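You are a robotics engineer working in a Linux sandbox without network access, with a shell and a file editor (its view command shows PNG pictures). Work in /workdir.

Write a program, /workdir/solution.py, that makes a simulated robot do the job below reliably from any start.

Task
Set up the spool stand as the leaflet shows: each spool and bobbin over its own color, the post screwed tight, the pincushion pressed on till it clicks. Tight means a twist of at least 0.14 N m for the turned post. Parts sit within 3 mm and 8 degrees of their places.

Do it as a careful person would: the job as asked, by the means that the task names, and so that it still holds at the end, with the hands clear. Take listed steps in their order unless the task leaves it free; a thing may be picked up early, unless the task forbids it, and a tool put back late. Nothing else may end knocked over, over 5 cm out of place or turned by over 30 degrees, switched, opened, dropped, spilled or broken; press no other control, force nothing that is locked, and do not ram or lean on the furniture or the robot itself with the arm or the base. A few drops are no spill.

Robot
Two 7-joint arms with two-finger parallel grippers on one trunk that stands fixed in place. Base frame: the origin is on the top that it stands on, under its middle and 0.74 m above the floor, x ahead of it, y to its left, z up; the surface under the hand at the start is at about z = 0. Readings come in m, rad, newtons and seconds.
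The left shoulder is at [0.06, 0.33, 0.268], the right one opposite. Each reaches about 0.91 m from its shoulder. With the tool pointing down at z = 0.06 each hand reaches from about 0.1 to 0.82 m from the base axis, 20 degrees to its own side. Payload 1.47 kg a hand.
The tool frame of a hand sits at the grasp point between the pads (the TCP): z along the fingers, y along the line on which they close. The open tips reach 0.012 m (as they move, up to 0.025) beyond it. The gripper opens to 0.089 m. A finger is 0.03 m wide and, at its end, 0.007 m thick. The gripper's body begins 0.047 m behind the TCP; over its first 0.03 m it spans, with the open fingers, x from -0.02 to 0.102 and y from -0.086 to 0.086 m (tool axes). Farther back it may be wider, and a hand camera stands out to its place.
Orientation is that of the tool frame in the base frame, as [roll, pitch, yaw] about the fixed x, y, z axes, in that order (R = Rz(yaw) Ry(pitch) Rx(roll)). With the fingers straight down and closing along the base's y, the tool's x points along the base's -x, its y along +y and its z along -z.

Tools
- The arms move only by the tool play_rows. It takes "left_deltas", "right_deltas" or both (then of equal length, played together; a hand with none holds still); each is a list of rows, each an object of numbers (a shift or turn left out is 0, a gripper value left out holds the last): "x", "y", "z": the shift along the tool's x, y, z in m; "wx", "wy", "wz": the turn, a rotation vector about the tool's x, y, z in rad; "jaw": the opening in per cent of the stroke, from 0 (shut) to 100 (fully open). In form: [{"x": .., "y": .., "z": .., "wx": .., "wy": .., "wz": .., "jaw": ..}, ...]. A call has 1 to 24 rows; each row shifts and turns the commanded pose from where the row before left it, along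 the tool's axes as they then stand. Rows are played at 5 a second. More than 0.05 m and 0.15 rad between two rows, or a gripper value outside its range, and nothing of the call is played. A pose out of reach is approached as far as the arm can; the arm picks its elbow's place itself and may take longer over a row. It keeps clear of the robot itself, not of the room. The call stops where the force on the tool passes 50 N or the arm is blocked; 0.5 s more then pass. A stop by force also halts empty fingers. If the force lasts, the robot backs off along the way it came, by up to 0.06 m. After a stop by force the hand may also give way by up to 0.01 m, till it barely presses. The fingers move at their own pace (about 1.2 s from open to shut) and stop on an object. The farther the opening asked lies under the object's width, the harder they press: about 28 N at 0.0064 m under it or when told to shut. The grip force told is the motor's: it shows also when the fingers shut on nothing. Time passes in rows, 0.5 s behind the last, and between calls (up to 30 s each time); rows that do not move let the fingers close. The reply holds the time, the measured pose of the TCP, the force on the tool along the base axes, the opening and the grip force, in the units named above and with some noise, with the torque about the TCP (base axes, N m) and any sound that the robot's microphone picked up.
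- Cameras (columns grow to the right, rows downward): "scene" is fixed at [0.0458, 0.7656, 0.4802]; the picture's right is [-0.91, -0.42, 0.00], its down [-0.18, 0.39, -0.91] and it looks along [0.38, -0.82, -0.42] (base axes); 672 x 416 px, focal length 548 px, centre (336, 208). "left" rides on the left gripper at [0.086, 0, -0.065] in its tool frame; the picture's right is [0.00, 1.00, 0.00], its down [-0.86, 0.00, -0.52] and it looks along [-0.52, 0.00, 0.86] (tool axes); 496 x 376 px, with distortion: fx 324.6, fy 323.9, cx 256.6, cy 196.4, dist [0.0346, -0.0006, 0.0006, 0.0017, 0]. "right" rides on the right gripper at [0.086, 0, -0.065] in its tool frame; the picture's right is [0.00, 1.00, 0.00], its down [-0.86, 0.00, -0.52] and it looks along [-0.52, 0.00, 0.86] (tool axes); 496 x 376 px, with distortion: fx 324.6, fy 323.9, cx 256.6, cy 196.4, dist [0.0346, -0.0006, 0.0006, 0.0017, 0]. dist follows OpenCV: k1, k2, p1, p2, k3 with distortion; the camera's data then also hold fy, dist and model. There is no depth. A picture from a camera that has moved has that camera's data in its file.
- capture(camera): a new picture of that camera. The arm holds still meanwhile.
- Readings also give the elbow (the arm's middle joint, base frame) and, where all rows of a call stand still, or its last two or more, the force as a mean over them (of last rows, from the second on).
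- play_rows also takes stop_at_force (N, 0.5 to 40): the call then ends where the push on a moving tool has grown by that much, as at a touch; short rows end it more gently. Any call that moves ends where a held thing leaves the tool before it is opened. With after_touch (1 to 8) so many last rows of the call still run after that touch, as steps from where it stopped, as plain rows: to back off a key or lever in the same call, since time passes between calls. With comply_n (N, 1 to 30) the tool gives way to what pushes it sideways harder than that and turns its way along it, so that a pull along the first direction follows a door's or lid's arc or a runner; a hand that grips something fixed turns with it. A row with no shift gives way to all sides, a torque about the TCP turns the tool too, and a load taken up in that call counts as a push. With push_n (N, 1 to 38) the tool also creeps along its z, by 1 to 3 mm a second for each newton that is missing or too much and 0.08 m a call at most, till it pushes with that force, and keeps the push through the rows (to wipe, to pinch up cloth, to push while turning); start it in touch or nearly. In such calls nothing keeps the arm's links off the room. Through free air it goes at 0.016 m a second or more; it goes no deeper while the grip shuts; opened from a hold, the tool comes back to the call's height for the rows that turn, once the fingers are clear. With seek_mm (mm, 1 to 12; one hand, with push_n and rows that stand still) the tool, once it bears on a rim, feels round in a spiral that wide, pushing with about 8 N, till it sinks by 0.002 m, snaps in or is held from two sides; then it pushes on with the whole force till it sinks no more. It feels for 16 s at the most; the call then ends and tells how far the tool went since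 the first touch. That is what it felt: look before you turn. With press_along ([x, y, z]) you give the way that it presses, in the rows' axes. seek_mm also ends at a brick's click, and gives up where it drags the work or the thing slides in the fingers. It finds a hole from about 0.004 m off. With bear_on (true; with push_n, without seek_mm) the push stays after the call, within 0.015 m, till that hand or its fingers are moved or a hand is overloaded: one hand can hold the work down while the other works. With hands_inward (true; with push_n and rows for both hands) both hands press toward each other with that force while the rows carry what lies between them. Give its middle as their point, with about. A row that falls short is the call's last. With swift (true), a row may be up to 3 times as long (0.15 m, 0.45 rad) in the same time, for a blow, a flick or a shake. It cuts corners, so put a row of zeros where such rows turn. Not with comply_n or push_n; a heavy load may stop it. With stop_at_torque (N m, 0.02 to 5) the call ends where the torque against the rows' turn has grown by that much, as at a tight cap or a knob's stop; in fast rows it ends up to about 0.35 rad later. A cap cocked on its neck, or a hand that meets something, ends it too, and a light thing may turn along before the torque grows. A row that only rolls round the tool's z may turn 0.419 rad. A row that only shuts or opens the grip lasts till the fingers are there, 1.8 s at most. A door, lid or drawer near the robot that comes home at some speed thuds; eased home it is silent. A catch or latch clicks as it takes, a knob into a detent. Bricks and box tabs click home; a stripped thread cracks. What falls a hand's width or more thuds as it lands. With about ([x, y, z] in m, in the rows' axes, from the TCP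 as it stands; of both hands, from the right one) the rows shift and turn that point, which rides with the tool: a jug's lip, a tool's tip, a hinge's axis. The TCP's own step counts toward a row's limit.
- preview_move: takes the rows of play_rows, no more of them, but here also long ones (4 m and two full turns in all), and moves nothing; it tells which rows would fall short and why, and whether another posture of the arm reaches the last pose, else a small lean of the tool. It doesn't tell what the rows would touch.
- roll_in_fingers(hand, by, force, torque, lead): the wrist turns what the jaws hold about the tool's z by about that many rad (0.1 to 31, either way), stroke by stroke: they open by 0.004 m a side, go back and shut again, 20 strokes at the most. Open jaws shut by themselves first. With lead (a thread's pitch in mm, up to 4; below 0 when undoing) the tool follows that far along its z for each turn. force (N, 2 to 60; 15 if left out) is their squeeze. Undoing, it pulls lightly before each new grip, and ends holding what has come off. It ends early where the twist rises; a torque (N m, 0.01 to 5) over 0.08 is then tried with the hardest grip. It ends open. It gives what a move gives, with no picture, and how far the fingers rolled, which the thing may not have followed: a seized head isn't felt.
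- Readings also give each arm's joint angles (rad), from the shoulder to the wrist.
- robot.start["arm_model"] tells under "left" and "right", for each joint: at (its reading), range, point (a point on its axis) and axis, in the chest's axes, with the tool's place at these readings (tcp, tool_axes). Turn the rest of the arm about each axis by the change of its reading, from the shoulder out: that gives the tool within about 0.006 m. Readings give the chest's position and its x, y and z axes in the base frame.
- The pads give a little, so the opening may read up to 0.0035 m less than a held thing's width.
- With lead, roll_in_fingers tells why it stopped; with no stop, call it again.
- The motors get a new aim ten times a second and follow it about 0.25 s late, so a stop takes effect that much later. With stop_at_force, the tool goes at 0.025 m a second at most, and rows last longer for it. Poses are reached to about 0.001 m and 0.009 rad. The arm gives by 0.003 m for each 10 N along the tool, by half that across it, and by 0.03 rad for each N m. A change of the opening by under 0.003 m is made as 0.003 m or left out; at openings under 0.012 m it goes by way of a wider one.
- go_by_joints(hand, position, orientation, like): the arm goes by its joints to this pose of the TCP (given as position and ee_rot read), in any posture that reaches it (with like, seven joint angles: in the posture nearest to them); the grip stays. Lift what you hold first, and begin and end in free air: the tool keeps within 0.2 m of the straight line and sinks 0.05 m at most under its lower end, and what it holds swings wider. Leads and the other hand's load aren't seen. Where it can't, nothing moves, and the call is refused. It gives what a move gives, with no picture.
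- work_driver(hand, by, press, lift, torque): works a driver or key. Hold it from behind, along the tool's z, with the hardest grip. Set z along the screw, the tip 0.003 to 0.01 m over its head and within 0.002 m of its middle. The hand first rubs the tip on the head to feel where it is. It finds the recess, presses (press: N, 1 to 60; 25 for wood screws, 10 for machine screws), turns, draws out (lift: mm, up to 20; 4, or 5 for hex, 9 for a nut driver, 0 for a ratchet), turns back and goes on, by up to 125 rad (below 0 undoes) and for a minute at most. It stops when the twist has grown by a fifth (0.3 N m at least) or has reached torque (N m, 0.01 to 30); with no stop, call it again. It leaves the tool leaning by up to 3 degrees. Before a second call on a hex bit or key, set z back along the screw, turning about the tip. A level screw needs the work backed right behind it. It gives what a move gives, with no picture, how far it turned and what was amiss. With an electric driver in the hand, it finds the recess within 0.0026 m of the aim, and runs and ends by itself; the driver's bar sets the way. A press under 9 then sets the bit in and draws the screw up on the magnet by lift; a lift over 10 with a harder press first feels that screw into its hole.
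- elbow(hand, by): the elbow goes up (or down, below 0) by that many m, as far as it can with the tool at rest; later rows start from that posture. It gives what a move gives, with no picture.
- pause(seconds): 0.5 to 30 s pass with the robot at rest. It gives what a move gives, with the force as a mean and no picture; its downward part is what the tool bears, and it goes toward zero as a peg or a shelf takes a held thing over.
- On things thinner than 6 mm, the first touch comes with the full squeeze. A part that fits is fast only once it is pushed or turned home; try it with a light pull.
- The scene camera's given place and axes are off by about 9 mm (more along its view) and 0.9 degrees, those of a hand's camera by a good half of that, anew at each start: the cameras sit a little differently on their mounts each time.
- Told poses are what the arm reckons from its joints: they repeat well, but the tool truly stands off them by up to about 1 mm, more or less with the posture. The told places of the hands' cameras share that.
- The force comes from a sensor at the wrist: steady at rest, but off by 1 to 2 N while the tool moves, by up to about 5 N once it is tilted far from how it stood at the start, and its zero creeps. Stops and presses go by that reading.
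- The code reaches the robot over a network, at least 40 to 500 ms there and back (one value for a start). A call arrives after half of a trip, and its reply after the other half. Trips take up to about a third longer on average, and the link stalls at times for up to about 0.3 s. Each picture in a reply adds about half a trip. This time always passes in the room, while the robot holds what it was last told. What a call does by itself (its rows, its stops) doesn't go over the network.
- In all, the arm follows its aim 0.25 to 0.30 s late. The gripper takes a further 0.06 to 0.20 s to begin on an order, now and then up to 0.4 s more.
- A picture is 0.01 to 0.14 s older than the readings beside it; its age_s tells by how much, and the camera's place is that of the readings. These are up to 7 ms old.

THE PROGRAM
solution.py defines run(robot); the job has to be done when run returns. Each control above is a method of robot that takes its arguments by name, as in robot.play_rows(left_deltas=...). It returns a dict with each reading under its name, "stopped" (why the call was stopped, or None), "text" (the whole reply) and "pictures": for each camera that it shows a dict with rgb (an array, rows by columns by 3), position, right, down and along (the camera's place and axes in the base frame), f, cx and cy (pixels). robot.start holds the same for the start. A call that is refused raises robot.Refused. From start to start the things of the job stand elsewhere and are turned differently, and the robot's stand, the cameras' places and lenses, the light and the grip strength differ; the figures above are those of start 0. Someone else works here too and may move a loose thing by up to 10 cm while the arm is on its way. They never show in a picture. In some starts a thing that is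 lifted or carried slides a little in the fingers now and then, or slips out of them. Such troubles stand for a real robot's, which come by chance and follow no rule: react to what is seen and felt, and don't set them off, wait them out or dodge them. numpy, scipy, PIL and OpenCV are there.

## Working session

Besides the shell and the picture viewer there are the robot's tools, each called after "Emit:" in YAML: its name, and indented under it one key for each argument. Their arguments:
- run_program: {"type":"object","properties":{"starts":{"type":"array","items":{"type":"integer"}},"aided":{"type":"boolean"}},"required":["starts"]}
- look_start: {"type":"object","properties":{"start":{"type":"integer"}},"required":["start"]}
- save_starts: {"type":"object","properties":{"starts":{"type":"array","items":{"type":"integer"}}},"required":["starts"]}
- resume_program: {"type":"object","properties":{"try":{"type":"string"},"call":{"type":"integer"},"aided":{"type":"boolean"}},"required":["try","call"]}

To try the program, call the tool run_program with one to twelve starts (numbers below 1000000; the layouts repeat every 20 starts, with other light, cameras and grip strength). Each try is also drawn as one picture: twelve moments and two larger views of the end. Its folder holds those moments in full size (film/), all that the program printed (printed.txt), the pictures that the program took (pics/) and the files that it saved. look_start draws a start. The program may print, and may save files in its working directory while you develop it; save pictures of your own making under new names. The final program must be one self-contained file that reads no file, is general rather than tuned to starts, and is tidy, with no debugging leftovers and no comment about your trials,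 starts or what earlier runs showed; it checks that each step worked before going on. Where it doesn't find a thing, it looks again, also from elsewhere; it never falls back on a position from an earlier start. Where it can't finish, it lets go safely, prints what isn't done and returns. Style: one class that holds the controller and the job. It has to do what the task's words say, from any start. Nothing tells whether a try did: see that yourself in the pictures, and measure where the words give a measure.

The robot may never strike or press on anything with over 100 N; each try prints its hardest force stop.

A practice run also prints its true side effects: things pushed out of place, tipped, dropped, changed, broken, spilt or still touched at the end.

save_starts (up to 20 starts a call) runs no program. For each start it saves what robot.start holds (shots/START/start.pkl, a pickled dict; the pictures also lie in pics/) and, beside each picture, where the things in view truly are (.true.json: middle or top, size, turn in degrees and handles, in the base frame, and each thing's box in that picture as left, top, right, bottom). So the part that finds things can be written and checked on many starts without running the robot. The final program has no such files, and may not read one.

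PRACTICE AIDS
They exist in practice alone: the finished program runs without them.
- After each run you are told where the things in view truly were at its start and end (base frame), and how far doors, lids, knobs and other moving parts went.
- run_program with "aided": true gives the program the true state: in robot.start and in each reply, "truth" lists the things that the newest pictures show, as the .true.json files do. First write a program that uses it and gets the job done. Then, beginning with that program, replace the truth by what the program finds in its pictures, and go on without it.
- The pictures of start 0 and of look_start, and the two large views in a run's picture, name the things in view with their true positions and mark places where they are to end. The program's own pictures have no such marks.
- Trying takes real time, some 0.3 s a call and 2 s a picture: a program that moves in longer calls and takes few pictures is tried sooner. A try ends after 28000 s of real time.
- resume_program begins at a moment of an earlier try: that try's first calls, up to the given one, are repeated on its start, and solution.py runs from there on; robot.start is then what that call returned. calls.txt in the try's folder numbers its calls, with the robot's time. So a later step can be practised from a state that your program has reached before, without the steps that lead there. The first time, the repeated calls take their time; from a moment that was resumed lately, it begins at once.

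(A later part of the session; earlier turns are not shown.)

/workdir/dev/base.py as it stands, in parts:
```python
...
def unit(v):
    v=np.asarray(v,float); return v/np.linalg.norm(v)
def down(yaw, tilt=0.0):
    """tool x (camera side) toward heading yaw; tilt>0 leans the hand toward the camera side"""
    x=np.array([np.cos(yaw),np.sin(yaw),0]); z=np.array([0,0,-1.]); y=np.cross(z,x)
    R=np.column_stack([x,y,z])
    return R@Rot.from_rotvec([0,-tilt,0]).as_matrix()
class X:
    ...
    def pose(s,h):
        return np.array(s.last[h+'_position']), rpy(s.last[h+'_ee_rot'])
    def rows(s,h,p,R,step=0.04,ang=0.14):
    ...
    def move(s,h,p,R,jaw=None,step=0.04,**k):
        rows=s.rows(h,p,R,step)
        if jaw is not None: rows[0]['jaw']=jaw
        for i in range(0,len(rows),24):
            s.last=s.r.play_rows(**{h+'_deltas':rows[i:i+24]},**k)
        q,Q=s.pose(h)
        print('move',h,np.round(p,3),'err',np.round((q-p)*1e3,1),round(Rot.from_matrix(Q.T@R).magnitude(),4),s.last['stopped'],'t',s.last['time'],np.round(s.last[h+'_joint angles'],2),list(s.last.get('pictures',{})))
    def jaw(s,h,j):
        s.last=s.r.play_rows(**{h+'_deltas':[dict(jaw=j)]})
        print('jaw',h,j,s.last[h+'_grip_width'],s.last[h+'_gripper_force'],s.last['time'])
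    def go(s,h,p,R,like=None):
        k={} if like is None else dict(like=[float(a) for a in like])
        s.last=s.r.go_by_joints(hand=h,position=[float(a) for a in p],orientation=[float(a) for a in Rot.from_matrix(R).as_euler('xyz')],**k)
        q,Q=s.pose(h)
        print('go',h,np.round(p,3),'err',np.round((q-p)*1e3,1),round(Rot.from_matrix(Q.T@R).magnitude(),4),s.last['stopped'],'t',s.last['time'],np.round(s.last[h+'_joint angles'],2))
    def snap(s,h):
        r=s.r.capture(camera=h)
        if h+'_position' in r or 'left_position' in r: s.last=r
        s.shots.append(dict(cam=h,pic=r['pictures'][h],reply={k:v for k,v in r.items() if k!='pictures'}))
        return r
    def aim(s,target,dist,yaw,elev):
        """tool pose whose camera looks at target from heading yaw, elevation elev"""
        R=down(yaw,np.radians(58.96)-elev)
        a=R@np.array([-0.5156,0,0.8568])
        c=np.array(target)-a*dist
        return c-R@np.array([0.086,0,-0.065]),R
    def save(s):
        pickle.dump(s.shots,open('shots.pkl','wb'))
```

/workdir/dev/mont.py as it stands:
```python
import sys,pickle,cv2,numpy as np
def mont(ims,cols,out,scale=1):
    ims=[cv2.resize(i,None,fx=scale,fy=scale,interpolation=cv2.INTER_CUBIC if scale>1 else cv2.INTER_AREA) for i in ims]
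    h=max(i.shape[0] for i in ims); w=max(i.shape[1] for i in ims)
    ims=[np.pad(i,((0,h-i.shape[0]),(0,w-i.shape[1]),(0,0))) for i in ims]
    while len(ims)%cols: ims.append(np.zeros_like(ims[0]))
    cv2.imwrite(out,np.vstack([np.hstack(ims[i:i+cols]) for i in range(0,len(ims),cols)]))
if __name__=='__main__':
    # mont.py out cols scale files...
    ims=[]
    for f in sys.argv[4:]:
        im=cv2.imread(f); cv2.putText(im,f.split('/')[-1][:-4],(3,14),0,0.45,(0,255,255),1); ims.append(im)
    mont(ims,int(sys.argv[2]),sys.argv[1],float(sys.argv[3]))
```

```bash
cd /workdir
cat >> dev/base.py <<'EOF'
def rodrigues(axis, angle):
    K=np.array([[0,-axis[2],axis[1]],[axis[2],0,-axis[0]],[-axis[1],axis[0],0]])
    return np.eye(3)+np.sin(angle)*K+(1-np.cos(angle))*K@K
class Arm:
    def __init__(s,start,h):
        m=start['arm_model'][h]; c=np.array(start['chest position'])
        s.q0=np.array(m['at']); s.lim=np.array(m['range']); s.pt=np.array(m['point'])+c
        s.ax=np.array([unit(a) for a in m['axis']]); s.tcp=np.array(m['tcp'])+c
        s.R0=Rot.from_matrix(np.array(m['tool_axes']).T).as_matrix()
    def fk(s,q):
        R=np.eye(3); t=np.zeros(3); P=[];A=[]
        for i in range(7):
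            P.append(R@s.pt[i]+t); A.append(R@s.ax[i])
            r=rodrigues(s.ax[i],q[i]-s.q0[i]); t=t+R@(s.pt[i]-r@s.pt[i]); R=R@r
        return R@s.tcp+t,R@s.R0,np.array(P),np.array(A)
    def ik(s,p,R,q,n=100):
        q=np.array(q,float)
        for _ in range(n):
            t,Q,P,A=s.fk(q)
            e=np.r_[p-t,0.3*Rot.from_matrix(R@Q.T).as_rotvec()]
            if np.linalg.norm(e)<1e-5: return q
            J=np.vstack([np.cross(A,t-P).T,0.3*A.T])
            d=J.T@np.linalg.solve(J@J.T+1e-4*np.eye(6),e)
            q=np.clip(q+d*min(1,0.3/np.abs(d).max()),s.lim[:,0]+0.1,s.lim[:,1]-0.1)
        return None
    def best(s,p,R,ref,rng=np.random.default_rng(0)):
        sols=[]
        for k in range(30):
            q=np.array(ref,float)
            if k: q=q+rng.normal(size=7)*[.6,.4,.6,.4,1,.6,2.5]
            q=s.ik(np.array(p),R,np.clip(q,s.lim[:,0]+.1,s.lim[:,1]-.1))
            if q is not None: sols.append((np.sum(((q-ref)*[1,1,1,1,1,1,.3])**2),q))
        return min(sols,key=lambda a:a[0])[1] if sols else None
EOF
python3 -c "
exec(open('dev/base.py').read())
st=pickle.load(open('shots/0/start.pkl','rb'))
for h in ('left','right'):
    a=Arm(st,h); t,R,P,A=a.fk(np.zeros(7)); print(h,np.round(t,4),'\n',np.round(R,3),'\n',np.round(np.hstack([P,A]),4))
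"
cat > dev/e2.py <<'EOF'
def run(robot):
    x=X(robot); D=np.radians
    A={h:Arm(robot.start,h) for h in ('left','right')}
    def rep(h,p,R,tag):
        q,Q=x.pose(h); t,T,_,_=A[h].fk(x.last[h+'_joint angles'])
        print(tag,'err',np.round((q-p)*1e3,1),np.round(Rot.from_matrix(Q@R.T).as_rotvec()*1e3,1),'fk',np.round((t-q)*1e3,1),np.round(Rot.from_matrix(T@Q.T).as_rotvec()*1e3,1),'F',x.last[h+'_contact_force'],x.last[h+'_torque'],x.last['time'])
    def cam(h):
        x.snap(h); c=x.shots[-1]['pic']; q,Q=x.pose(h)
        print('   cam',np.round(Q.T@(c['position']-q)*1e3,1),np.round(Q.T@c['along'],4),np.round(Q.T@c['right'],4),c['age_s'])
    x.move('left',[0.30,0.40,0.3],down(np.pi))
    h='right'
    for p,R in (([0.35,-0.15,0.15],down(np.pi)),([0.30,-0.05,0.15],down(D(90),0.3))):
        p=np.array(p)
        q=A[h].best(p,R,np.array(x.last[h+'_joint angles'])); print('like',np.round(q,2))
        x.go(h,p,R,q); rep(h,p,R,'go'); cam(h)
        for i in range(2):
            x.last=robot.pause(seconds=0.5); rep(h,p,R,'pause')
        cam(h)
        for i in range(3):
            x.last=robot.play_rows(right_deltas=[{}]); rep(h,p,R,'zero')
        for i in range(3):
            x.last=robot.play_rows(right_deltas=x.rows(h,p,R)); rep(h,p,R,'corr')
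        for i in range(3):
            x.last=robot.play_rows(right_deltas=[dict(x=0.0005)]); p=p+R[:,0]*0.0005; rep(h,p,R,'small')
        for i in range(4):
            d=0.02*(-1)**i
            x.last=robot.play_rows(right_deltas=[dict(z=d/2)]*2); p=p+R[:,2]*d; rep(h,p,R,'z')
    print(x.last['text'])
    print(robot.preview_move(right_deltas=[dict(z=0.02),dict(wz=3.0),dict(x=0.3)]))
    x.save()
EOF
cat dev/base.py dev/e2.py > solution.py
```

```text
left [-0.0411  0.3299  1.1504] 
 [[-1. -0. -0.]
 [ 0. -1.  0.]
 [-0.  0.  1.]] 
 [[ 5.9900e-02  3.2990e-01  2.6810e-01  0.0000e+00  0.0000e+00 -1.0000e+00]
 [ 5.9900e-02  3.2990e-01  2.6810e-01  1.0000e-04  1.0000e+00  0.0000e+00]
 [ 5.9900e-02  3.2990e-01  5.6110e-01  1.0000e-04 -0.0000e+00 -1.0000e+00]
 [ 1.1250e-01  3.2990e-01  5.6110e-01  1.0000e-04  1.0000e+00  0.0000e+00]
 [ 3.4900e-02  3.2990e-01  9.0360e-01  1.0000e-04 -0.0000e+00 -1.0000e+00]
 [ 3.4900e-02  3.2990e-01  9.0360e-01  3.0000e-04  1.0000e+00 -0.0000e+00]
 [-4.1100e-02  3.2990e-01  1.0006e+00  3.0000e-04 -0.0000e+00 -1.0000e+00]]
right [-0.0411 -0.33    1.1504] 
 [[-1. -0. -0.]
 [ 0. -1.  0.]
 [-0.  0.  1.]] 
 [[ 5.9900e-02 -3.3010e-01  2.6810e-01  0.0000e+00  0.0000e+00  1.0000e+00]
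 [ 5.9900e-02 -3.3010e-01  2.6810e-01  0.0000e+00  1.0000e+00  0.0000e+00]
 [ 5.9900e-02 -3.3010e-01  5.6110e-01 -1.0000e-04 -0.0000e+00  1.0000e+00]
 [ 1.1240e-01 -3.3010e-01  5.6110e-01  1.0000e-04  1.0000e+00 -0.0000e+00]
 [ 3.4900e-02 -3.3010e-01  9.0360e-01 -1.0000e-04  0.0000e+00  1.0000e+00]
 [ 3.4900e-02 -3.3010e-01  9.0360e-01  1.0000e-04  1.0000e+00 -1.0000e-04]
 [-4.1100e-02 -3.3010e-01  1.0006e+00 -1.0000e-04  1.0000e-04  1.0000e+00]]
```

Emit:
run_program:
  starts: [0]

```text
start 0: the program ran to its end; ended at 34 s after 38 calls; force stops 0; side effects: none; picture: runs/003_start0/film.png
truly, at the start (base frame, m): spool stand base middle [0.361, -0.016, 0.041], turned -109.0 degrees; red quilting spool middle [0.215, 0.131, 0.015], turned 87.0 degrees; red bobbin middle [0.416, 0.281, 0.011], turned -82.0 degrees; yellow quilting spool middle [0.335, 0.244, 0.029], turned 100.0 degrees; yellow bobbin middle [0.256, 0.289, 0.014], turned 84.0 degrees; blue quilting spool middle [0.44, 0.216, 0.015], turned 95.0 degrees; blue bobbin middle [0.244, 0.199, 0.011], turned 105.0 degrees; turned post middle [0.374, -0.225, 0.02], turned 114.0 degrees; tomato pincushion middle [0.288, -0.229, 0.032], turned -105.0 degrees; spool stand leaflet middle [0.602, 0.014, 0.133], turned -96.0 degrees; quilting thread board middle [0.33, 0.21, 0.004], turned -90.0 degrees; pincushion board middle [0.32, -0.218, 0.004], turned -84.0 degrees
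truly, at the end (base frame, m): spool stand base middle [0.361, -0.016, 0.041], turned -109.0 degrees; red quilting spool middle [0.215, 0.131, 0.015], turned 87.0 degrees; red bobbin middle [0.416, 0.281, 0.011], turned -82.0 degrees; yellow quilting spool middle [0.335, 0.244, 0.029], turned 100.0 degrees; yellow bobbin middle [0.256, 0.289, 0.014], turned 84.0 degrees; blue quilting spool middle [0.44, 0.216, 0.015], turned 95.0 degrees; blue bobbin middle [0.244, 0.199, 0.011], turned 105.0 degrees; turned post middle [0.374, -0.225, 0.02], turned 114.0 degrees; tomato pincushion middle [0.288, -0.229, 0.032], turned -105.0 degrees; pincushion board middle [0.32, -0.218, 0.004], turned -84.0 degrees; quilting thread board middle [0.33, 0.21, 0.004], turned -90.0 degrees; spool stand leaflet middle [0.602, 0.014, 0.133], turned -96.0 degrees
04] 0.12
zero err [0.5 0.1 0.2] [ 0.  -0.6  3.4] fk [-0.1  0.2  0.4] [ 0.9 -1.1  0.7] F [-0.1, -0.1, -0.3] [-0.01, -0.02, 0.01] 23.2
zero err [0.5 0.1 0.2] [ 0.  -0.6  3.4] fk [-0.1  0.2  0.4] [ 0.9 -1.1  0.7] F [-0.1, 0.0, -0.3] [-0.02, -0.01, 0.01] 24.0
zero err [0.5 0.1 0.2] [ 0.  -0.6  3.4] fk [-0.1  0.2  0.4] [ 0.9 -1.1  0.7] F [-0.1, -0.1, -0.2] [0.0, -0.01, 0.01] 24.8
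corr err [-0.7 -0.4  0.4] [ 0.   0.6 -6. ] fk [-0.1  0.1  0.1] [ 0.4 -1.3  0.5] F [-0.2, -0.3, -0.3] [0.02, -0.02, 0.01] 25.6
corr err [ 0.4  0.1 -0.7] [-0.   0.4  3.1] fk [-0.3  0.1 -0. ] [ 0.7 -0.6  1.4] F [-0.2, -0.2, -0.2] [0.02, -0.04, 0.02] 26.4
corr err [-0.5 -0.2  0.4] [-0.   0.4  3.1] fk [-0.6  0.1  0.3] [ 0.6 -1.8  1.6] F [-0.1, -0.2, -0.2] [0.02, -0.01, 0.01] 27.2
small err [-0.2  0.8  0.2] [-0.   0.4  3.1] fk [0.3 0.1 0.5] [ 1.3 -2.2  1.1] F [-0.2, -0.4, -0.1] [0.04, -0.04, 0.03] 28.1
small err [-0.2  0.2  0.4] [-0.   0.4  3.1] fk [0.3 0.2 0.5] [ 1.3 -2.2  1.1] F [-0.2, -0.5, -0.1] [0.06, -0.04, 0.03] 28.9
small err [-0.5  0.6 -0.5] [-0.   0.4  3.1] fk [-0.1 -0.1  0.4] [ 0.5 -1.1  0.4] F [-0.5, -0.1, -0.1] [0.01, -0.07, 0.03] 29.7
z err [-0.3 -0.   0.1] [-0.   0.4  3.1] fk [ 0.4 -0.5  0. ] [ 0.2 -0.8 -2.4] F [-0.4, -0.2, -0.1] [0.02, -0.05, 0.02] 30.7
z err [-0.6  0.6  0.6] [ 1.  -1.5  3.7] fk [ 0.5 -0.2  0.4] [ 1.1 -1.   0.7] F [-0.4, -0.1, -0.2] [0.0, -0.06, 0.02] 31.7
z err [ 0.  -0.3  0.3] [-0.   0.4  3.1] fk [-0.4 -0.4 -0.2] [-1.6  0.7  0.3] F [-0.1, 0.1, 0.0] [-0.03, -0.02, 0.01] 32.7
z err [-0.6  0.4 -0.2] [ 1.  -1.5  3.7] fk [ 0.4 -0.   0.8] [ 0.5 -0.9 -1.2] F [-0.4, 0.2, 0.1] [-0.01, -0.05, 0.03] 33.7
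time: 33.7
left_position: [0.2997, 0.4, 0.3004]
left_ee_rot: [-3.142, 0.0, 3.14]
left_contact_force: [0.1, 0.0, 0.1]
left_torque: [0.0, 0.01, 0.0]
left_grip_width: 0.0888
left_gripper_force: 0.0
left_joint angles: [0.831, -1.134, -0.627, 2.438, -0.567, 1.724, -2.705]
left_elbow: [-0.0841, 0.534, 0.4309]
right_position: [0.2994, -0.0482, 0.1494]
right_ee_rot: [3.14, 0.299, 1.574]
right_contact_force: [-0.4, 0.2, 0.1]
right_torque: [-0.01, -0.05, 0.03]
right_grip_width: 0.0888
right_gripper_force: 0.1
right_joint angles: [0.59, -0.044, 0.37, 2.3, -0.173, 1.133, -0.522]
right_elbow: [0.0799, -0.2941, 0.563]
right joints allow a turn about the tool's z of: [3.491, -2.443]
chest position: [-0.0001, -0.0001, 0.2681]
chest axes: [[1.0, 0.0, 0.0], [0.0, 1.0, 0.0], [0.0, 0.0, 1.0]]
{'stopped': None, 'text': 'every row is in reach', 'every row is in reach': '', 'pictures': {}}
```

```bash
cd /workdir; cat $(ls -d runs/* | tail -1)/printed.txt
```

```text
move left [0.3 0.4 0.3] err [-0.6  0.4  0.5] 0.0038 None t 1.4 [ 0.83 -1.14 -0.62  2.44 -0.57  1.72 -2.71] []
like [ 0.49 -0.33  0.06  2.61  0.03  0.86 -2.61]
go right [ 0.35 -0.15  0.15] err [ 0.1 -0.3 -0.1] 0.0026 None t 3.1 [ 0.49 -0.33  0.06  2.61  0.03  0.86 -2.61]
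go err [ 0.1 -0.3 -0.1] [ 0.6 -2.  -1.6] fk [-0.2  0.  -0.1] [0.  0.9 0.6] F [0.1, -0.1, 0.0] [0.02, 0.01, 0.01] 3.1
   cam [ 85.8  -0.2 -65.1] [-5.152e-01  1.000e-04  8.570e-01] [1.4e-03 1.0e+00 6.0e-04] 0.119
pause err [ 0.   0.  -0.3] [ 0.6 -0.  -1.6] fk [-0.  -0.2  0. ] [-0.9  0.7  0.7] F [0.1, 0.1, 0.0] [-0.02, 0.01, 0.01] 4.3
pause err [ 0.   0.  -0.3] [ 0.6 -0.  -1.6] fk [-0.  -0.2  0. ] [-0.9  0.7  0.7] F [0.0, 0.2, -0.1] [-0.02, 0.0, 0.0] 5.4
   cam [ 85.7  -0.3 -65.1] [-5.158e-01 -4.000e-04  8.567e-01] [0.0017 1.     0.0014] 0.113
zero err [ 0.   0.  -0.3] [ 0.6 -0.  -1.6] fk [-0.  -0.2  0. ] [-0.9  0.7  0.7] F [0.0, 0.1, 0.0] [-0.02, 0.0, 0.0] 6.3
zero err [ 0.   0.  -0.3] [ 0.6 -0.  -1.6] fk [-0.  -0.2  0. ] [-0.9  0.7  0.7] F [0.0, 0.1, 0.0] [-0.01, 0.0, 0.0] 7.1
zero err [ 0.   0.  -0.3] [ 0.6 -0.  -1.6] fk [-0.  -0.2  0. ] [-0.9  0.7  0.7] F [-0.1, 0.2, -0.1] [-0.02, -0.01, 0.0] 7.9
corr err [0.1 0.  0.8] [ 0.6 -0.  -0.6] fk [0.1 0.  0.2] [-0.4 -0.2 -0.3] F [-0.1, 0.0, -0.1] [-0.01, 0.0, 0.0] 8.7
corr err [ 0.1  0.1 -0.3] [ 0.6  2.  -0.6] fk [-0.1 -0.3  0. ] [-0.9 -1.3 -0.3] F [-0.3, 0.1, 0.0] [-0.02, -0.05, 0.0] 9.5
corr err [ 0.2  0.1 -0.2] [ 0.6 -0.  -0.6] fk [-0.2 -0.3 -0.1] [-0.9  0.7 -0.3] F [-0.4, 0.1, -0.1] [-0.01, -0.05, 0.0] 10.3
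small err [-0.2 -0.3 -0.4] [ 0.6 -0.  -0.6] fk [-0.3 -0.5 -0.1] [-1.1  0.6 -0.4] F [-0.3, 0.1, 0.0] [-0.02, -0.05, 0.0] 11.1
small err [ 0.4 -0.3 -0.4] [ 0.6 -0.  -0.6] fk [-0.1 -0.3  0.6] [-1.1  0.6 -0.4] F [-0.3, 0.1, -0.1] [-0.02, -0.04, 0.0] 11.9
small err [-0.3 -0.8 -0.5] [ 0.6 -0.  -0.6] fk [-0.   0.2  0.5] [-1.2  0.5  1.6] F [-0.2, 0.1, -0.1] [-0.02, -0.03, 0.01] 12.8
z err [-0.4 -0.5  0. ] [ 0.6 -0.  -0.6] fk [0.4 0.3 0.3] [-1.3 -0.8  2.4] F [-0.4, -0.4, 0.0] [0.06, -0.07, 0.0] 13.8
z err [-0.2 -0.6  0.2] [ 0.6 -0.  -0.6] fk [ 0.2 -0.   0.5] [ 0.3 -1.  -1.3] F [0.1, 0.0, -0.3] [0.0, 0.01, 0.0] 14.8
z err [ 0.  -0.3 -0.2] [ 0.6  2.  -0.6] fk [ 0.5 -0.5  0.4] [-1.3 -0.4 -2.4] F [0.0, -0.2, -0.3] [0.03, -0.01, 0.01] 15.8
z err [-0.1 -0.2 -0.3] [ 0.6 -0.  -0.6] fk [-0.1 -1.1 -0.3] [-1.1  0.5 -0.9] F [-0.5, 0.0, -0.3] [0.01, -0.09, 0.0] 16.8
like [ 0.69 -0.04  0.27  2.3  -0.18  1.14 -0.52]
go right [ 0.3  -0.05  0.15] err [0.4 0.4 0.3] 0.0031 None t 20.1 [ 0.59 -0.05  0.37  2.3  -0.17  1.13 -0.52]
go err [0.4 0.4 0.3] [ 0.  -1.5  2.7] fk [-0.6  0.4  0.3] [ 0.8 -0.8  1.5] F [-0.1, 0.0, -0.3] [-0.02, -0.02, 0.01] 20.1
   cam [ 85.6   0.4 -65.1] [-5.172e-01  1.000e-04  8.558e-01] [1.9e-03 1.0e+00 9.0e-04] 0.093
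pause err [0.5 0.1 0.2] [ 0.  -0.6  3.4] fk [-0.1  0.2  0.4] [ 0.9 -1.1  0.7] F [-0.1, 0.0, -0.3] [-0.02, -0.02, 0.02] 21.2
pause err [0.5 0.1 0.2] [ 0.  -0.6  3.4] fk [-0.1  0.2  0.4] [ 0.9 -1.1  0.7] F [-0.1, 0.0, -0.3] [-0.03, -0.01, 0.01] 22.3
   cam [ 85.7   0.4 -65.1] [-5.172e-01  3.000e-04  8.559e-01] [1.4e-03 1.0e+00 5.0e-04] 0.12
zero err [0.5 0.1 0.2] [ 0.  -0.6  3.4] fk [-0.1  0.2  0.4] [ 0.9 -1.1  0.7] F [-0.1, -0.1, -0.3] [-0.01, -0.02, 0.01] 23.2
zero err [0.5 0.1 0.2] [ 0.  -0.6  3.4] fk [-0.1  0.2  0.4] [ 0.9 -1.1  0.7] F [-0.1, 0.0, -0.3] [-0.02, -0.01, 0.01] 24.0
zero err [0.5 0.1 0.2] [ 0.  -0.6  3.4] fk [-0.1  0.2  0.4] [ 0.9 -1.1  0.7] F [-0.1, -0.1, -0.2] [0.0, -0.01, 0.01] 24.8
corr err [-0.7 -0.4  0.4] [ 0.   0.6 -6. ] fk [-0.1  0.1  0.1] [ 0.4 -1.3  0.5] F [-0.2, -0.3, -0.3] [0.02, -0.02, 0.01] 25.6
corr err [ 0.4  0.1 -0.7] [-0.   0.4  3.1] fk [-0.3  0.1 -0. ] [ 0.7 -0.6  1.4] F [-0.2, -0.2, -0.2] [0.02, -0.04, 0.02] 26.4
corr err [-0.5 -0.2  0.4] [-0.   0.4  3.1] fk [-0.6  0.1  0.3] [ 0.6 -1.8  1.6] F [-0.1, -0.2, -0.2] [0.02, -0.01, 0.01] 27.2
small err [-0.2  0.8  0.2] [-0.   0.4  3.1] fk [0.3 0.1 0.5] [ 1.3 -2.2  1.1] F [-0.2, -0.4, -0.1] [0.04, -0.04, 0.03] 28.1
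small err [-0.2  0.2  0.4] [-0.   0.4  3.1] fk [0.3 0.2 0.5] [ 1.3 -2.2  1.1] F [-0.2, -0.5, -0.1] [0.06, -0.04, 0.03] 28.9
small err [-0.5  0.6 -0.5] [-0.   0.4  3.1] fk [-0.1 -0.1  0.4] [ 0.5 -1.1  0.4] F [-0.5, -0.1, -0.1] [0.01, -0.07, 0.03] 29.7
z err [-0.3 -0.   0.1] [-0.   0.4  3.1] fk [ 0.4 -0.5  0. ] [ 0.2 -0.8 -2.4] F [-0.4, -0.2, -0.1] [0.02, -0.05, 0.02] 30.7
z err [-0.6  0.6  0.6] [ 1.  -1.5  3.7] fk [ 0.5 -0.2  0.4] [ 1.1 -1.   0.7] F [-0.4, -0.1, -0.2] [0.0, -0.06, 0.02] 31.7
z err [ 0.  -0.3  0.3] [-0.   0.4  3.1] fk [-0.4 -0.4 -0.2] [-1.6  0.7  0.3] F [-0.1, 0.1, 0.0] [-0.03, -0.02, 0.01] 32.7
z err [-0.6  0.4 -0.2] [ 1.  -1.5  3.7] fk [ 0.4 -0.   0.8] [ 0.5 -0.9 -1.2] F [-0.4, 0.2, 0.1] [-0.01, -0.05, 0.03] 33.7
time: 33.7
left_position: [0.2997, 0.4, 0.3004]
left_ee_rot: [-3.142, 0.0, 3.14]
left_contact_force: [0.1, 0.0, 0.1]
left_torque: [0.0, 0.01, 0.0]
left_grip_width: 0.0888
left_gripper_force: 0.0
left_joint angles: [0.831, -1.134, -0.627, 2.438, -0.567, 1.724, -2.705]
left_elbow: [-0.0841, 0.534, 0.4309]
right_position: [0.2994, -0.0482, 0.1494]
right_ee_rot: [3.14, 0.299, 1.574]
right_contact_force: [-0.4, 0.2, 0.1]
right_torque: [-0.01, -0.05, 0.03]
right_grip_width: 0.0888
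right_gripper_force: 0.1
right_joint angles: [0.59, -0.044, 0.37, 2.3, -0.173, 1.133, -0.522]
right_elbow: [0.0799, -0.2941, 0.563]
right joints allow a turn about the tool's z of: [3.491, -2.443]
chest position: [-0.0001, -0.0001, 0.2681]
chest axes: [[1.0, 0.0, 0.0], [0.0, 1.0, 0.0], [0.0, 0.0, 1.0]]
{'stopped': None, 'text': 'every row is in reach', 'every row is in reach': '', 'pictures': {}}
```

```bash
cd /workdir
cat > dev/e3.py <<'EOF'
def run(robot):
    x=X(robot); D=np.radians
    A={h:Arm(robot.start,h) for h in ('left','right')}
    REF={'right':np.array([0.5,-0.2,0.05,2.2,0,1.1,-1.5]),'left':np.array([0.5,-0.3,0,2.3,0,1.1,-1.5])}
    def go(h,p,R):
        q=A[h].best(np.array(p),R,REF[h])
        if q is None: print('no ik',p); return False
        try: x.go(h,np.array(p),R,q); return True
        except robot.Refused as e: print('refused',e); return False
    def look(h,t,d,yaw,el):
        if go(h,*x.aim(t,d,D(yaw),D(el))):
            x.last=robot.pause(seconds=0.5); x.snap(h)
    go('left',[0.25,0.5,0.3],down(np.pi))
    B=[0.361,-0.016,0.03]
    for d,yaw,el in ((0.33,180,85),(0.3,180,55),(0.3,120,70),(0.28,60,80),(0.28,-10,85),(0.28,-70,60),(0.22,-90,35),(0.2,-120,20),(0.2,180,25),(0.17,180,90)):
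        look('right',B,d,yaw,el)
    for yaw,el,d in ((-66,90,0.15),(-66,55,0.16),(180,75,0.17),(100,60,0.17)):
        look('right',[0.374,-0.225,0.02],d,yaw,el)
    for yaw,el,d in ((-90,15,0.16),(-90,50,0.15),(90,85,0.16)):
        look('right',[0.288,-0.229,0.04],d,yaw,el)
    go('right',[0.35,-0.22,0.1],down(np.pi,-0.3))
    for j in (100,75,50,35,20,0):
        x.jaw('right',j); x.snap('right')
    x.jaw('right',100)
    go('right',[0.30,-0.35,0.3],down(np.pi))
    for d,yaw,el in ((0.33,180,85),(0.3,180,55),(0.3,120,70),(0.28,60,80),(0.28,-10,85),(0.22,90,35)):
        look('left',B,d,yaw,el)
    for t,yaw,el,d in (([0.335,0.244,0.035],90,20,0.14),([0.335,0.244,0.035],90,60,0.14),([0.215,0.131,0.015],0,90,0.14),([0.215,0.131,0.015],0,50,0.14),([0.256,0.289,0.014],0,30,0.13),([0.256,0.289,0.014],0,85,0.14)):
        look('left',t,d,yaw,el)
    go('left',[0.30,0.4,0.3],down(np.pi))
    for yaw in (180,90):
        go('right',[0.33,-0.10,0.25],down(D(yaw)))
        look('left',[0.33,-0.10,0.29],0.27,90,0)
        for j in (50,20,0):
            x.jaw('right',j); x.snap('left')
        x.jaw('right',100)
        look('left',[0.33,-0.10,0.36],0.45,90,0)
    x.save()
EOF
cat dev/base.py dev/e3.py > solution.py
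```

```text
(no output)
```

Emit:
run_program:
  starts: [0]

```text
start 0: the program ran to its end; ended at 185 s after 129 calls; force stops 0; side effects: none; picture: runs/004_start0/film.png
truly, at the start (base frame, m): spool stand base middle [0.361, -0.016, 0.041], turned -109.0 degrees; red quilting spool middle [0.215, 0.131, 0.015], turned 87.0 degrees; red bobbin middle [0.416, 0.281, 0.011], turned -82.0 degrees; yellow quilting spool middle [0.335, 0.244, 0.029], turned 100.0 degrees; yellow bobbin middle [0.256, 0.289, 0.014], turned 84.0 degrees; blue quilting spool middle [0.44, 0.216, 0.015], turned 95.0 degrees; blue bobbin middle [0.244, 0.199, 0.011], turned 105.0 degrees; turned post middle [0.374, -0.225, 0.02], turned 114.0 degrees; tomato pincushion middle [0.288, -0.229, 0.032], turned -105.0 degrees; spool stand leaflet middle [0.602, 0.014, 0.133], turned -96.0 degrees; quilting thread board middle [0.33, 0.21, 0.004], turned -90.0 degrees; pincushion board middle [0.32, -0.218, 0.004], turned -84.0 degrees
truly, at the end (base frame, m): spool stand base middle [0.361, -0.016, 0.041], turned -109.0 degrees; red quilting spool middle [0.215, 0.131, 0.015], turned 87.0 degrees; red bobbin middle [0.416, 0.281, 0.011], turned -82.0 degrees; yellow quilting spool middle [0.335, 0.244, 0.029], turned 100.0 degrees; yellow bobbin middle [0.256, 0.289, 0.014], turned 84.0 degrees; blue quilting spool middle [0.44, 0.216, 0.015], turned 95.0 degrees; blue bobbin middle [0.244, 0.199, 0.011], turned 105.0 degrees; turned post middle [0.374, -0.225, 0.02], turned 114.0 degrees; tomato pincushion middle [0.288, -0.229, 0.032], turned -105.0 degrees; pincushion board middle [0.32, -0.218, 0.004], turned -84.0 degrees; spool stand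 leaflet middle [0.602, 0.014, 0.133], turned -96.0 degrees; quilting thread board middle [0.33, 0.21, 0.004], turned -90.0 degrees
jaw right 20 0.0179 0.0 89.0
jaw right 0 0.0 22.6 90.3
jaw right 100 0.0888 0.1 92.5
go right [ 0.3  -0.35  0.3 ] err [-0.5 -0.4 -0.1] 0.0071 None t 94.3 [ 0.38 -0.9  -0.3   2.5  -0.23  1.51 -2.94]
go left [ 0.381 -0.016  0.263] err [-0.4 -0.5 -0.4] 0.0037 None t 101.0 [ 0.54  0.28  0.16  1.59  0.24  1.63 -2.47]
go left [ 0.279 -0.016  0.217] err [-0.4  0.1  0.1] 0.0042 None t 103.9 [ 0.71 -0.22  0.31  2.31  0.01  1.01 -2.13]
go left [0.346 0.011 0.232] err [-0.3 -0.  -0.1] 0.0045 None t 112.0 [ 1.23  0.02 -0.37  1.99 -0.03  1.33  2.96]
go left [ 0.357 -0.023  0.214] err [0.2 0.  0. ] 0.0036 None t 115.2 [ 0.81  0.12  0.22  1.94 -0.36  1.29  2.22]
go left [ 0.337 -0.012  0.213] err [-0.2  0.1  0. ] 0.002 None t 118.6 [ 0.62 -0.29  0.38  2.49 -0.38  0.64  1.09]
go left [0.361 0.059 0.132] err [-0.5  0.1 -0.1] 0.0036 None t 122.2 [ 0.55 -0.18  0.09  2.62  0.7   0.56  1.63]
go left [0.335 0.268 0.086] err [-0.5  0.2 -0. ] 0.0039 None t 125.5 [ 0.12 -0.25 -0.33  2.83  0.8   0.88  0.75]
go left [0.335 0.229 0.09 ] err [ 0.  -0.7  0.2] 0.0026 None t 129.2 [ 0.26 -0.36  0.11  2.84  0.03  0.66  1.91]
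go left [0.175 0.131 0.055] err [-0.5 -0.2 -0.2] 0.002 None t 135.3 [-0.15 -0.45  1.86  2.69  2.88 -0.41 -1.18]
go left [0.21  0.131 0.071] err [-0.3  0.6 -0.2] 0.0051 None t 140.5 [ 0.7  -0.39  0.17  2.92  0.27  0.74  0.65]
go left [0.262 0.289 0.064] err [ 0.   0.6 -0.3] 0.0023 None t 143.2 [ 0.35 -0.15 -0.22  2.73  0.04  1.06  0.11]
no ik [0.21946265 0.289      0.0573085 ]
go left [0.3 0.4 0.3] err [ 0.  -0.1  0.5] 0.0022 None t 149.5 [ 0.49 -0.96 -0.49  2.47 -0.39  1.57 -2.95]
go right [ 0.33 -0.1   0.25] err [-0.3 -1.  -0.3] 0.0026 None t 151.8 [ 0.58 -0.41  0.1   2.37  0.04  1.18 -2.48]
go left [0.33 0.07 0.33] err [ 0.4 -0.2 -0.1] 0.0038 None t 157.9 [ 0.59 -0.7  -0.22  2.66  1.    0.98  1.44]
jaw right 50 0.0449 0.1 161.5
jaw right 20 0.0175 0.0 163.0
jaw right 0 0.0 22.8 164.3
jaw right 100 0.0888 0.1 166.6
go left [0.33 0.25 0.4 ] err [ 0.   0.1 -0.1] 0.0073 None t 168.5 [ 0.3  -0.75 -0.55  2.4   0.66  1.55  1.42]
go right [ 0.33 -0.1   0.25] err [ 0.   0.1 -0.1] 0.0034 None t 172.4 [ 0.59 -0.4   0.1   2.37  0.04  1.18 -0.91]
go left [0.33 0.07 0.33] err [ 0.  -0.4 -0.5] 0.0053 None t 174.2 [ 0.6  -0.7  -0.24  2.65  1.    0.98  1.44]
jaw right 50 0.0439 0.2 176.8
jaw right 20 0.0179 0.1 178.3
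jaw right 0 0.0 21.5 179.6
jaw right 100 0.0888 0.0 181.7
go left [0.33 0.25 0.4 ] err [-0.3  0.3  0. ] 0.0046 None t 183.7 [ 0.3  -0.75 -0.55  2.4   0.66  1.55  1.42]
```

```bash
cd /workdir; R=$(ls -d runs/* | tail -1); cut -c1-150 $R/printed.txt | head -30; python3 - <<EOF
import pickle,cv2,sys
sys.path.insert(0,'dev')
from mont import mont
S=pickle.load(open('$R/shots.pkl','rb'))
ims=[]
for i,s in enumerate(S):
    im=s['pic']['rgb'][:,:,::-1].copy(); cv2.putText(im,str(i),(3,30),0,1,(0,255,255),2); ims.append(im)
mont(ims[:35],7,'v/a.png',0.42); mont(ims[35:],4,'v/b.png',0.8); print(len(ims))
EOF
```

```text
go left [0.25 0.5  0.3 ] err [-0.3 -0.3 -0.5] 0.0039 None t 6.9 [-0.26 -0.84 -0.32  2.48 -0.24  1.49  2.69]
go right [ 0.381 -0.016  0.263] err [-0.3  0.7 -0.1] 0.0048 None t 8.4 [ 0.52  0.21  0.12  1.68  0.24  1.62 -2.53]
go right [ 0.279 -0.016  0.217] err [ 0.6 -0.3 -0.2] 0.004 None t 11.4 [ 0.67 -0.32  0.3   2.4   0.04  1.01 -2.21]
go right [0.346 0.011 0.232] err [ 0.2 -0.  -0.6] 0.0037 None t 14.4 [ 0.59 -0.12  0.19  2.18  0.24  1.04 -1.43]
go right [ 0.357 -0.023  0.214] err [-0.2 -0.4 -0.2] 0.003 None t 17.6 [ 0.65 -0.35  0.12  2.56  0.25  0.6  -0.46]
go right [ 0.337 -0.012  0.213] err [0.1 0.1 0. ] 0.0022 None t 22.0 [ 0.59 -0.27  0.42  2.44 -0.42  0.83  1.45]
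go right [ 0.38  -0.068  0.206] err [ 0.2  0.1 -0.3] 0.0044 None t 24.8 [ 0.42 -0.16  0.26  2.28  0.03  1.02  1.89]
go right [ 0.361 -0.091  0.132] err [0.2 0.1 0.3] 0.0035 None t 27.8 [ 0.46 -0.24  0.09  2.66  0.7   0.61  1.56]
go right [ 0.321 -0.085  0.102] err [-0.1  0.5 -0.5] 0.0021 None t 35.1 [ 0.61 -0.09 -0.32  3.   -0.99 -0.51 -2.87]
go right [ 0.287 -0.016  0.109] err [ 0.  -0.   0.2] 0.0051 None t 39.1 [ 0.72 -0.16  0.4   2.68 -1.    0.57 -1.16]
go right [ 0.401 -0.016  0.1  ] err [ 0.3  0.3 -0.6] 0.0023 None t 42.9 [ 0.43  0.49  0.2   1.78  0.22  1.34 -2.62]
go right [ 0.358 -0.188  0.07 ] err [0.1 0.4 0.1] 0.0063 None t 50.9 [ 0.59 -0.02  0.13  2.6  -0.7   0.87  2.41]
go right [ 0.375 -0.226  0.092] err [0.1 0.3 0.1] 0.0022 None t 54.3 [ 0.3  -0.22 -0.01  2.71  0.1   0.66  1.36]
go right [ 0.395 -0.225  0.098] err [ 0.1  0.2 -0.1] 0.0036 None t 61.3 [ 0.39  0.02 -0.13  2.39  0.09  1.   -2.93]
go right [ 0.374 -0.225  0.101] err [-0.3 -0.2 -0.1] 0.0031 None t 65.0 [ 0.37 -0.25 -0.06  2.71  0.    0.67 -1.43]
go right [ 0.288 -0.277  0.094] err [-0.1 -0.4 -0.2] 0.0025 None t 69.7 [ 0.05 -0.4  -0.46  2.94  0.67  0.98  0.72]
go right [ 0.288 -0.23   0.104] err [-0.3 -0.1  0. ] 0.0047 None t 73.2 [ 0.35 -0.66 -0.04  3.01  0.18  0.75  1.76]
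go right [ 0.288 -0.264  0.103] err [ 0.2  0.1 -0.1] 0.0042 None t 79.3 [ 0.17 -0.66 -0.28  3.03  0.4   0.82 -1.9 ]
go right [ 0.35 -0.22  0.1 ] err [0.3 0.7 0.1] 0.0075 None t 82.6 [ 0.4  -0.1  -0.09  2.52  0.09  1.01 -2.9 ]
jaw right 100 0.0888 0.0 83.4
jaw right 75 0.0668 0.1 84.7
jaw right 50 0.0449 0.0 86.2
jaw right 35 0.0308 0.0 87.7
jaw right 20 0.0179 0.0 89.0
jaw right 0 0.0 22.6 90.3
jaw right 100 0.0888 0.1 92.5
go right [ 0.3  -0.35  0.3 ] err [-0.5 -0.4 -0.1] 0.0071 None t 94.3 [ 0.38 -0.9  -0.3   2.5  -0.23  1.51 -2.94]
go left [ 0.381 -0.016  0.263] err [-0.4 -0.5 -0.4] 0.0037 None t 101.0 [ 0.54  0.28  0.16  1.59  0.24  1.63 -2.47]
go left [ 0.279 -0.016  0.217] err [-0.4  0.1  0.1] 0.0042 None t 103.9 [ 0.71 -0.22  0.31  2.31  0.01  1.01 -2.13]
go left [0.346 0.011 0.232] err [-0.3 -0.  -0.1] 0.0045 None t 112.0 [ 1.23  0.02 -0.37  1.99 -0.03  1.33  2.96]
44
```

View /workdir/v/a.png

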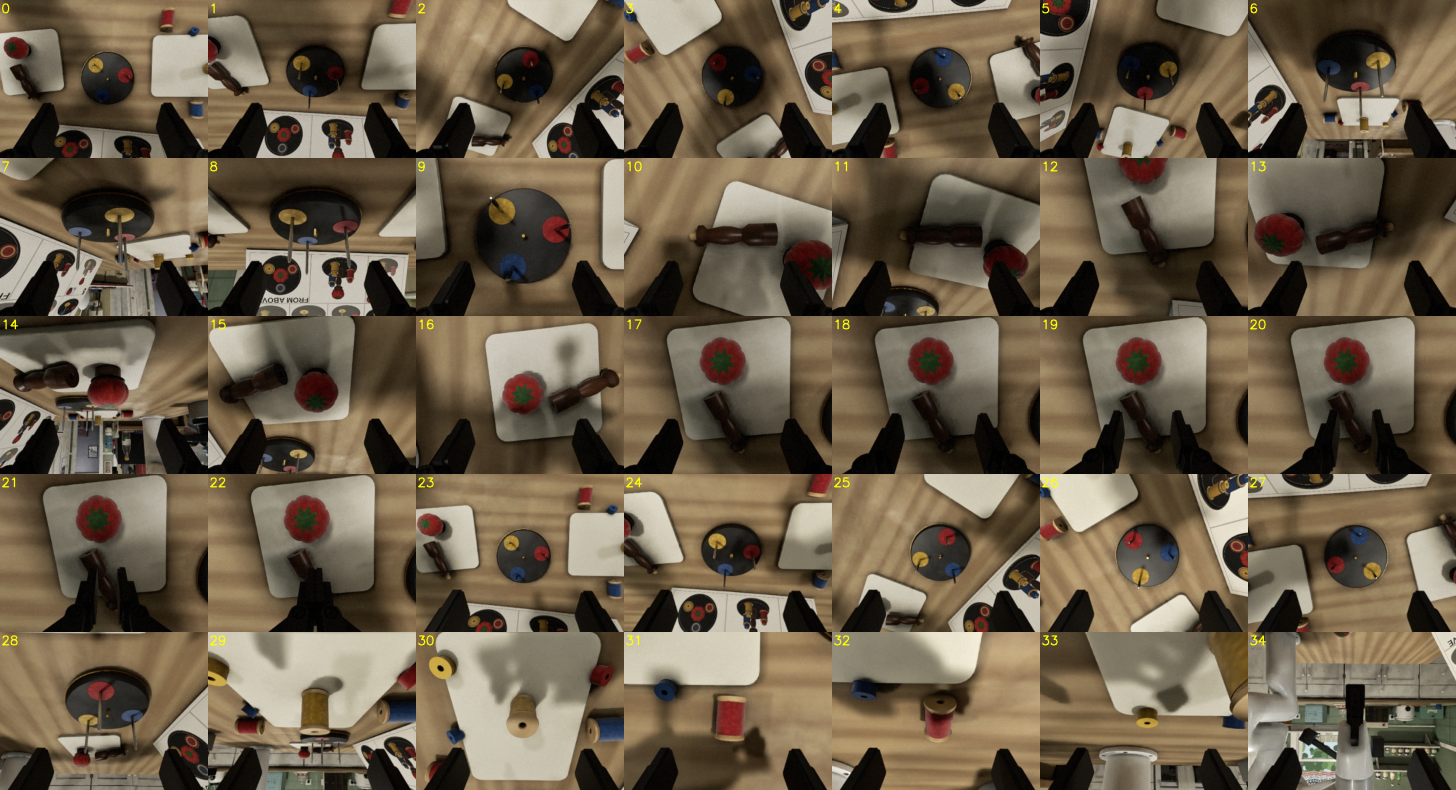

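View /workdir/v/b.png

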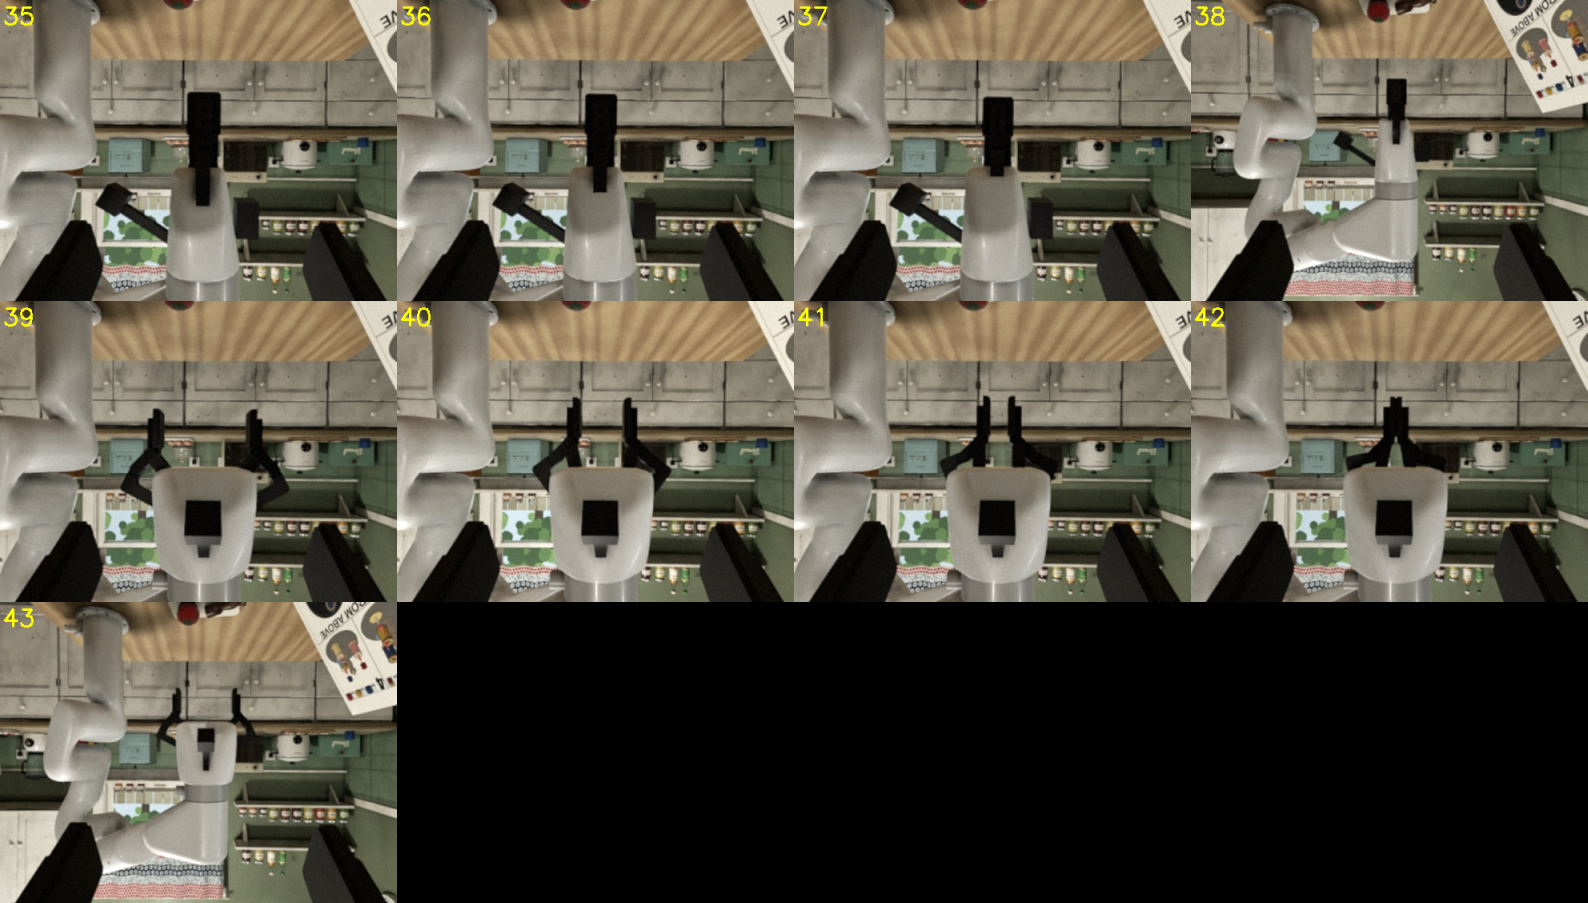

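```bash
cd /workdir; python3 - <<EOF
import pickle,cv2,sys
sys.path.insert(0,'dev')
from mont import mont
ims=[]
for s in range(20):
    d=pickle.load(open(f'shots/{s}/start.pkl','rb'))
    for h in ('right','left'):
        im=d['pictures'][h]['rgb'][:,:,::-1].copy(); cv2.putText(im,str(s),(3,370),0,1,(0,255,255),2); ims.append(im)
mont(ims,6,'v/a.png',0.5)
EOF
```

```text
(no output)
```

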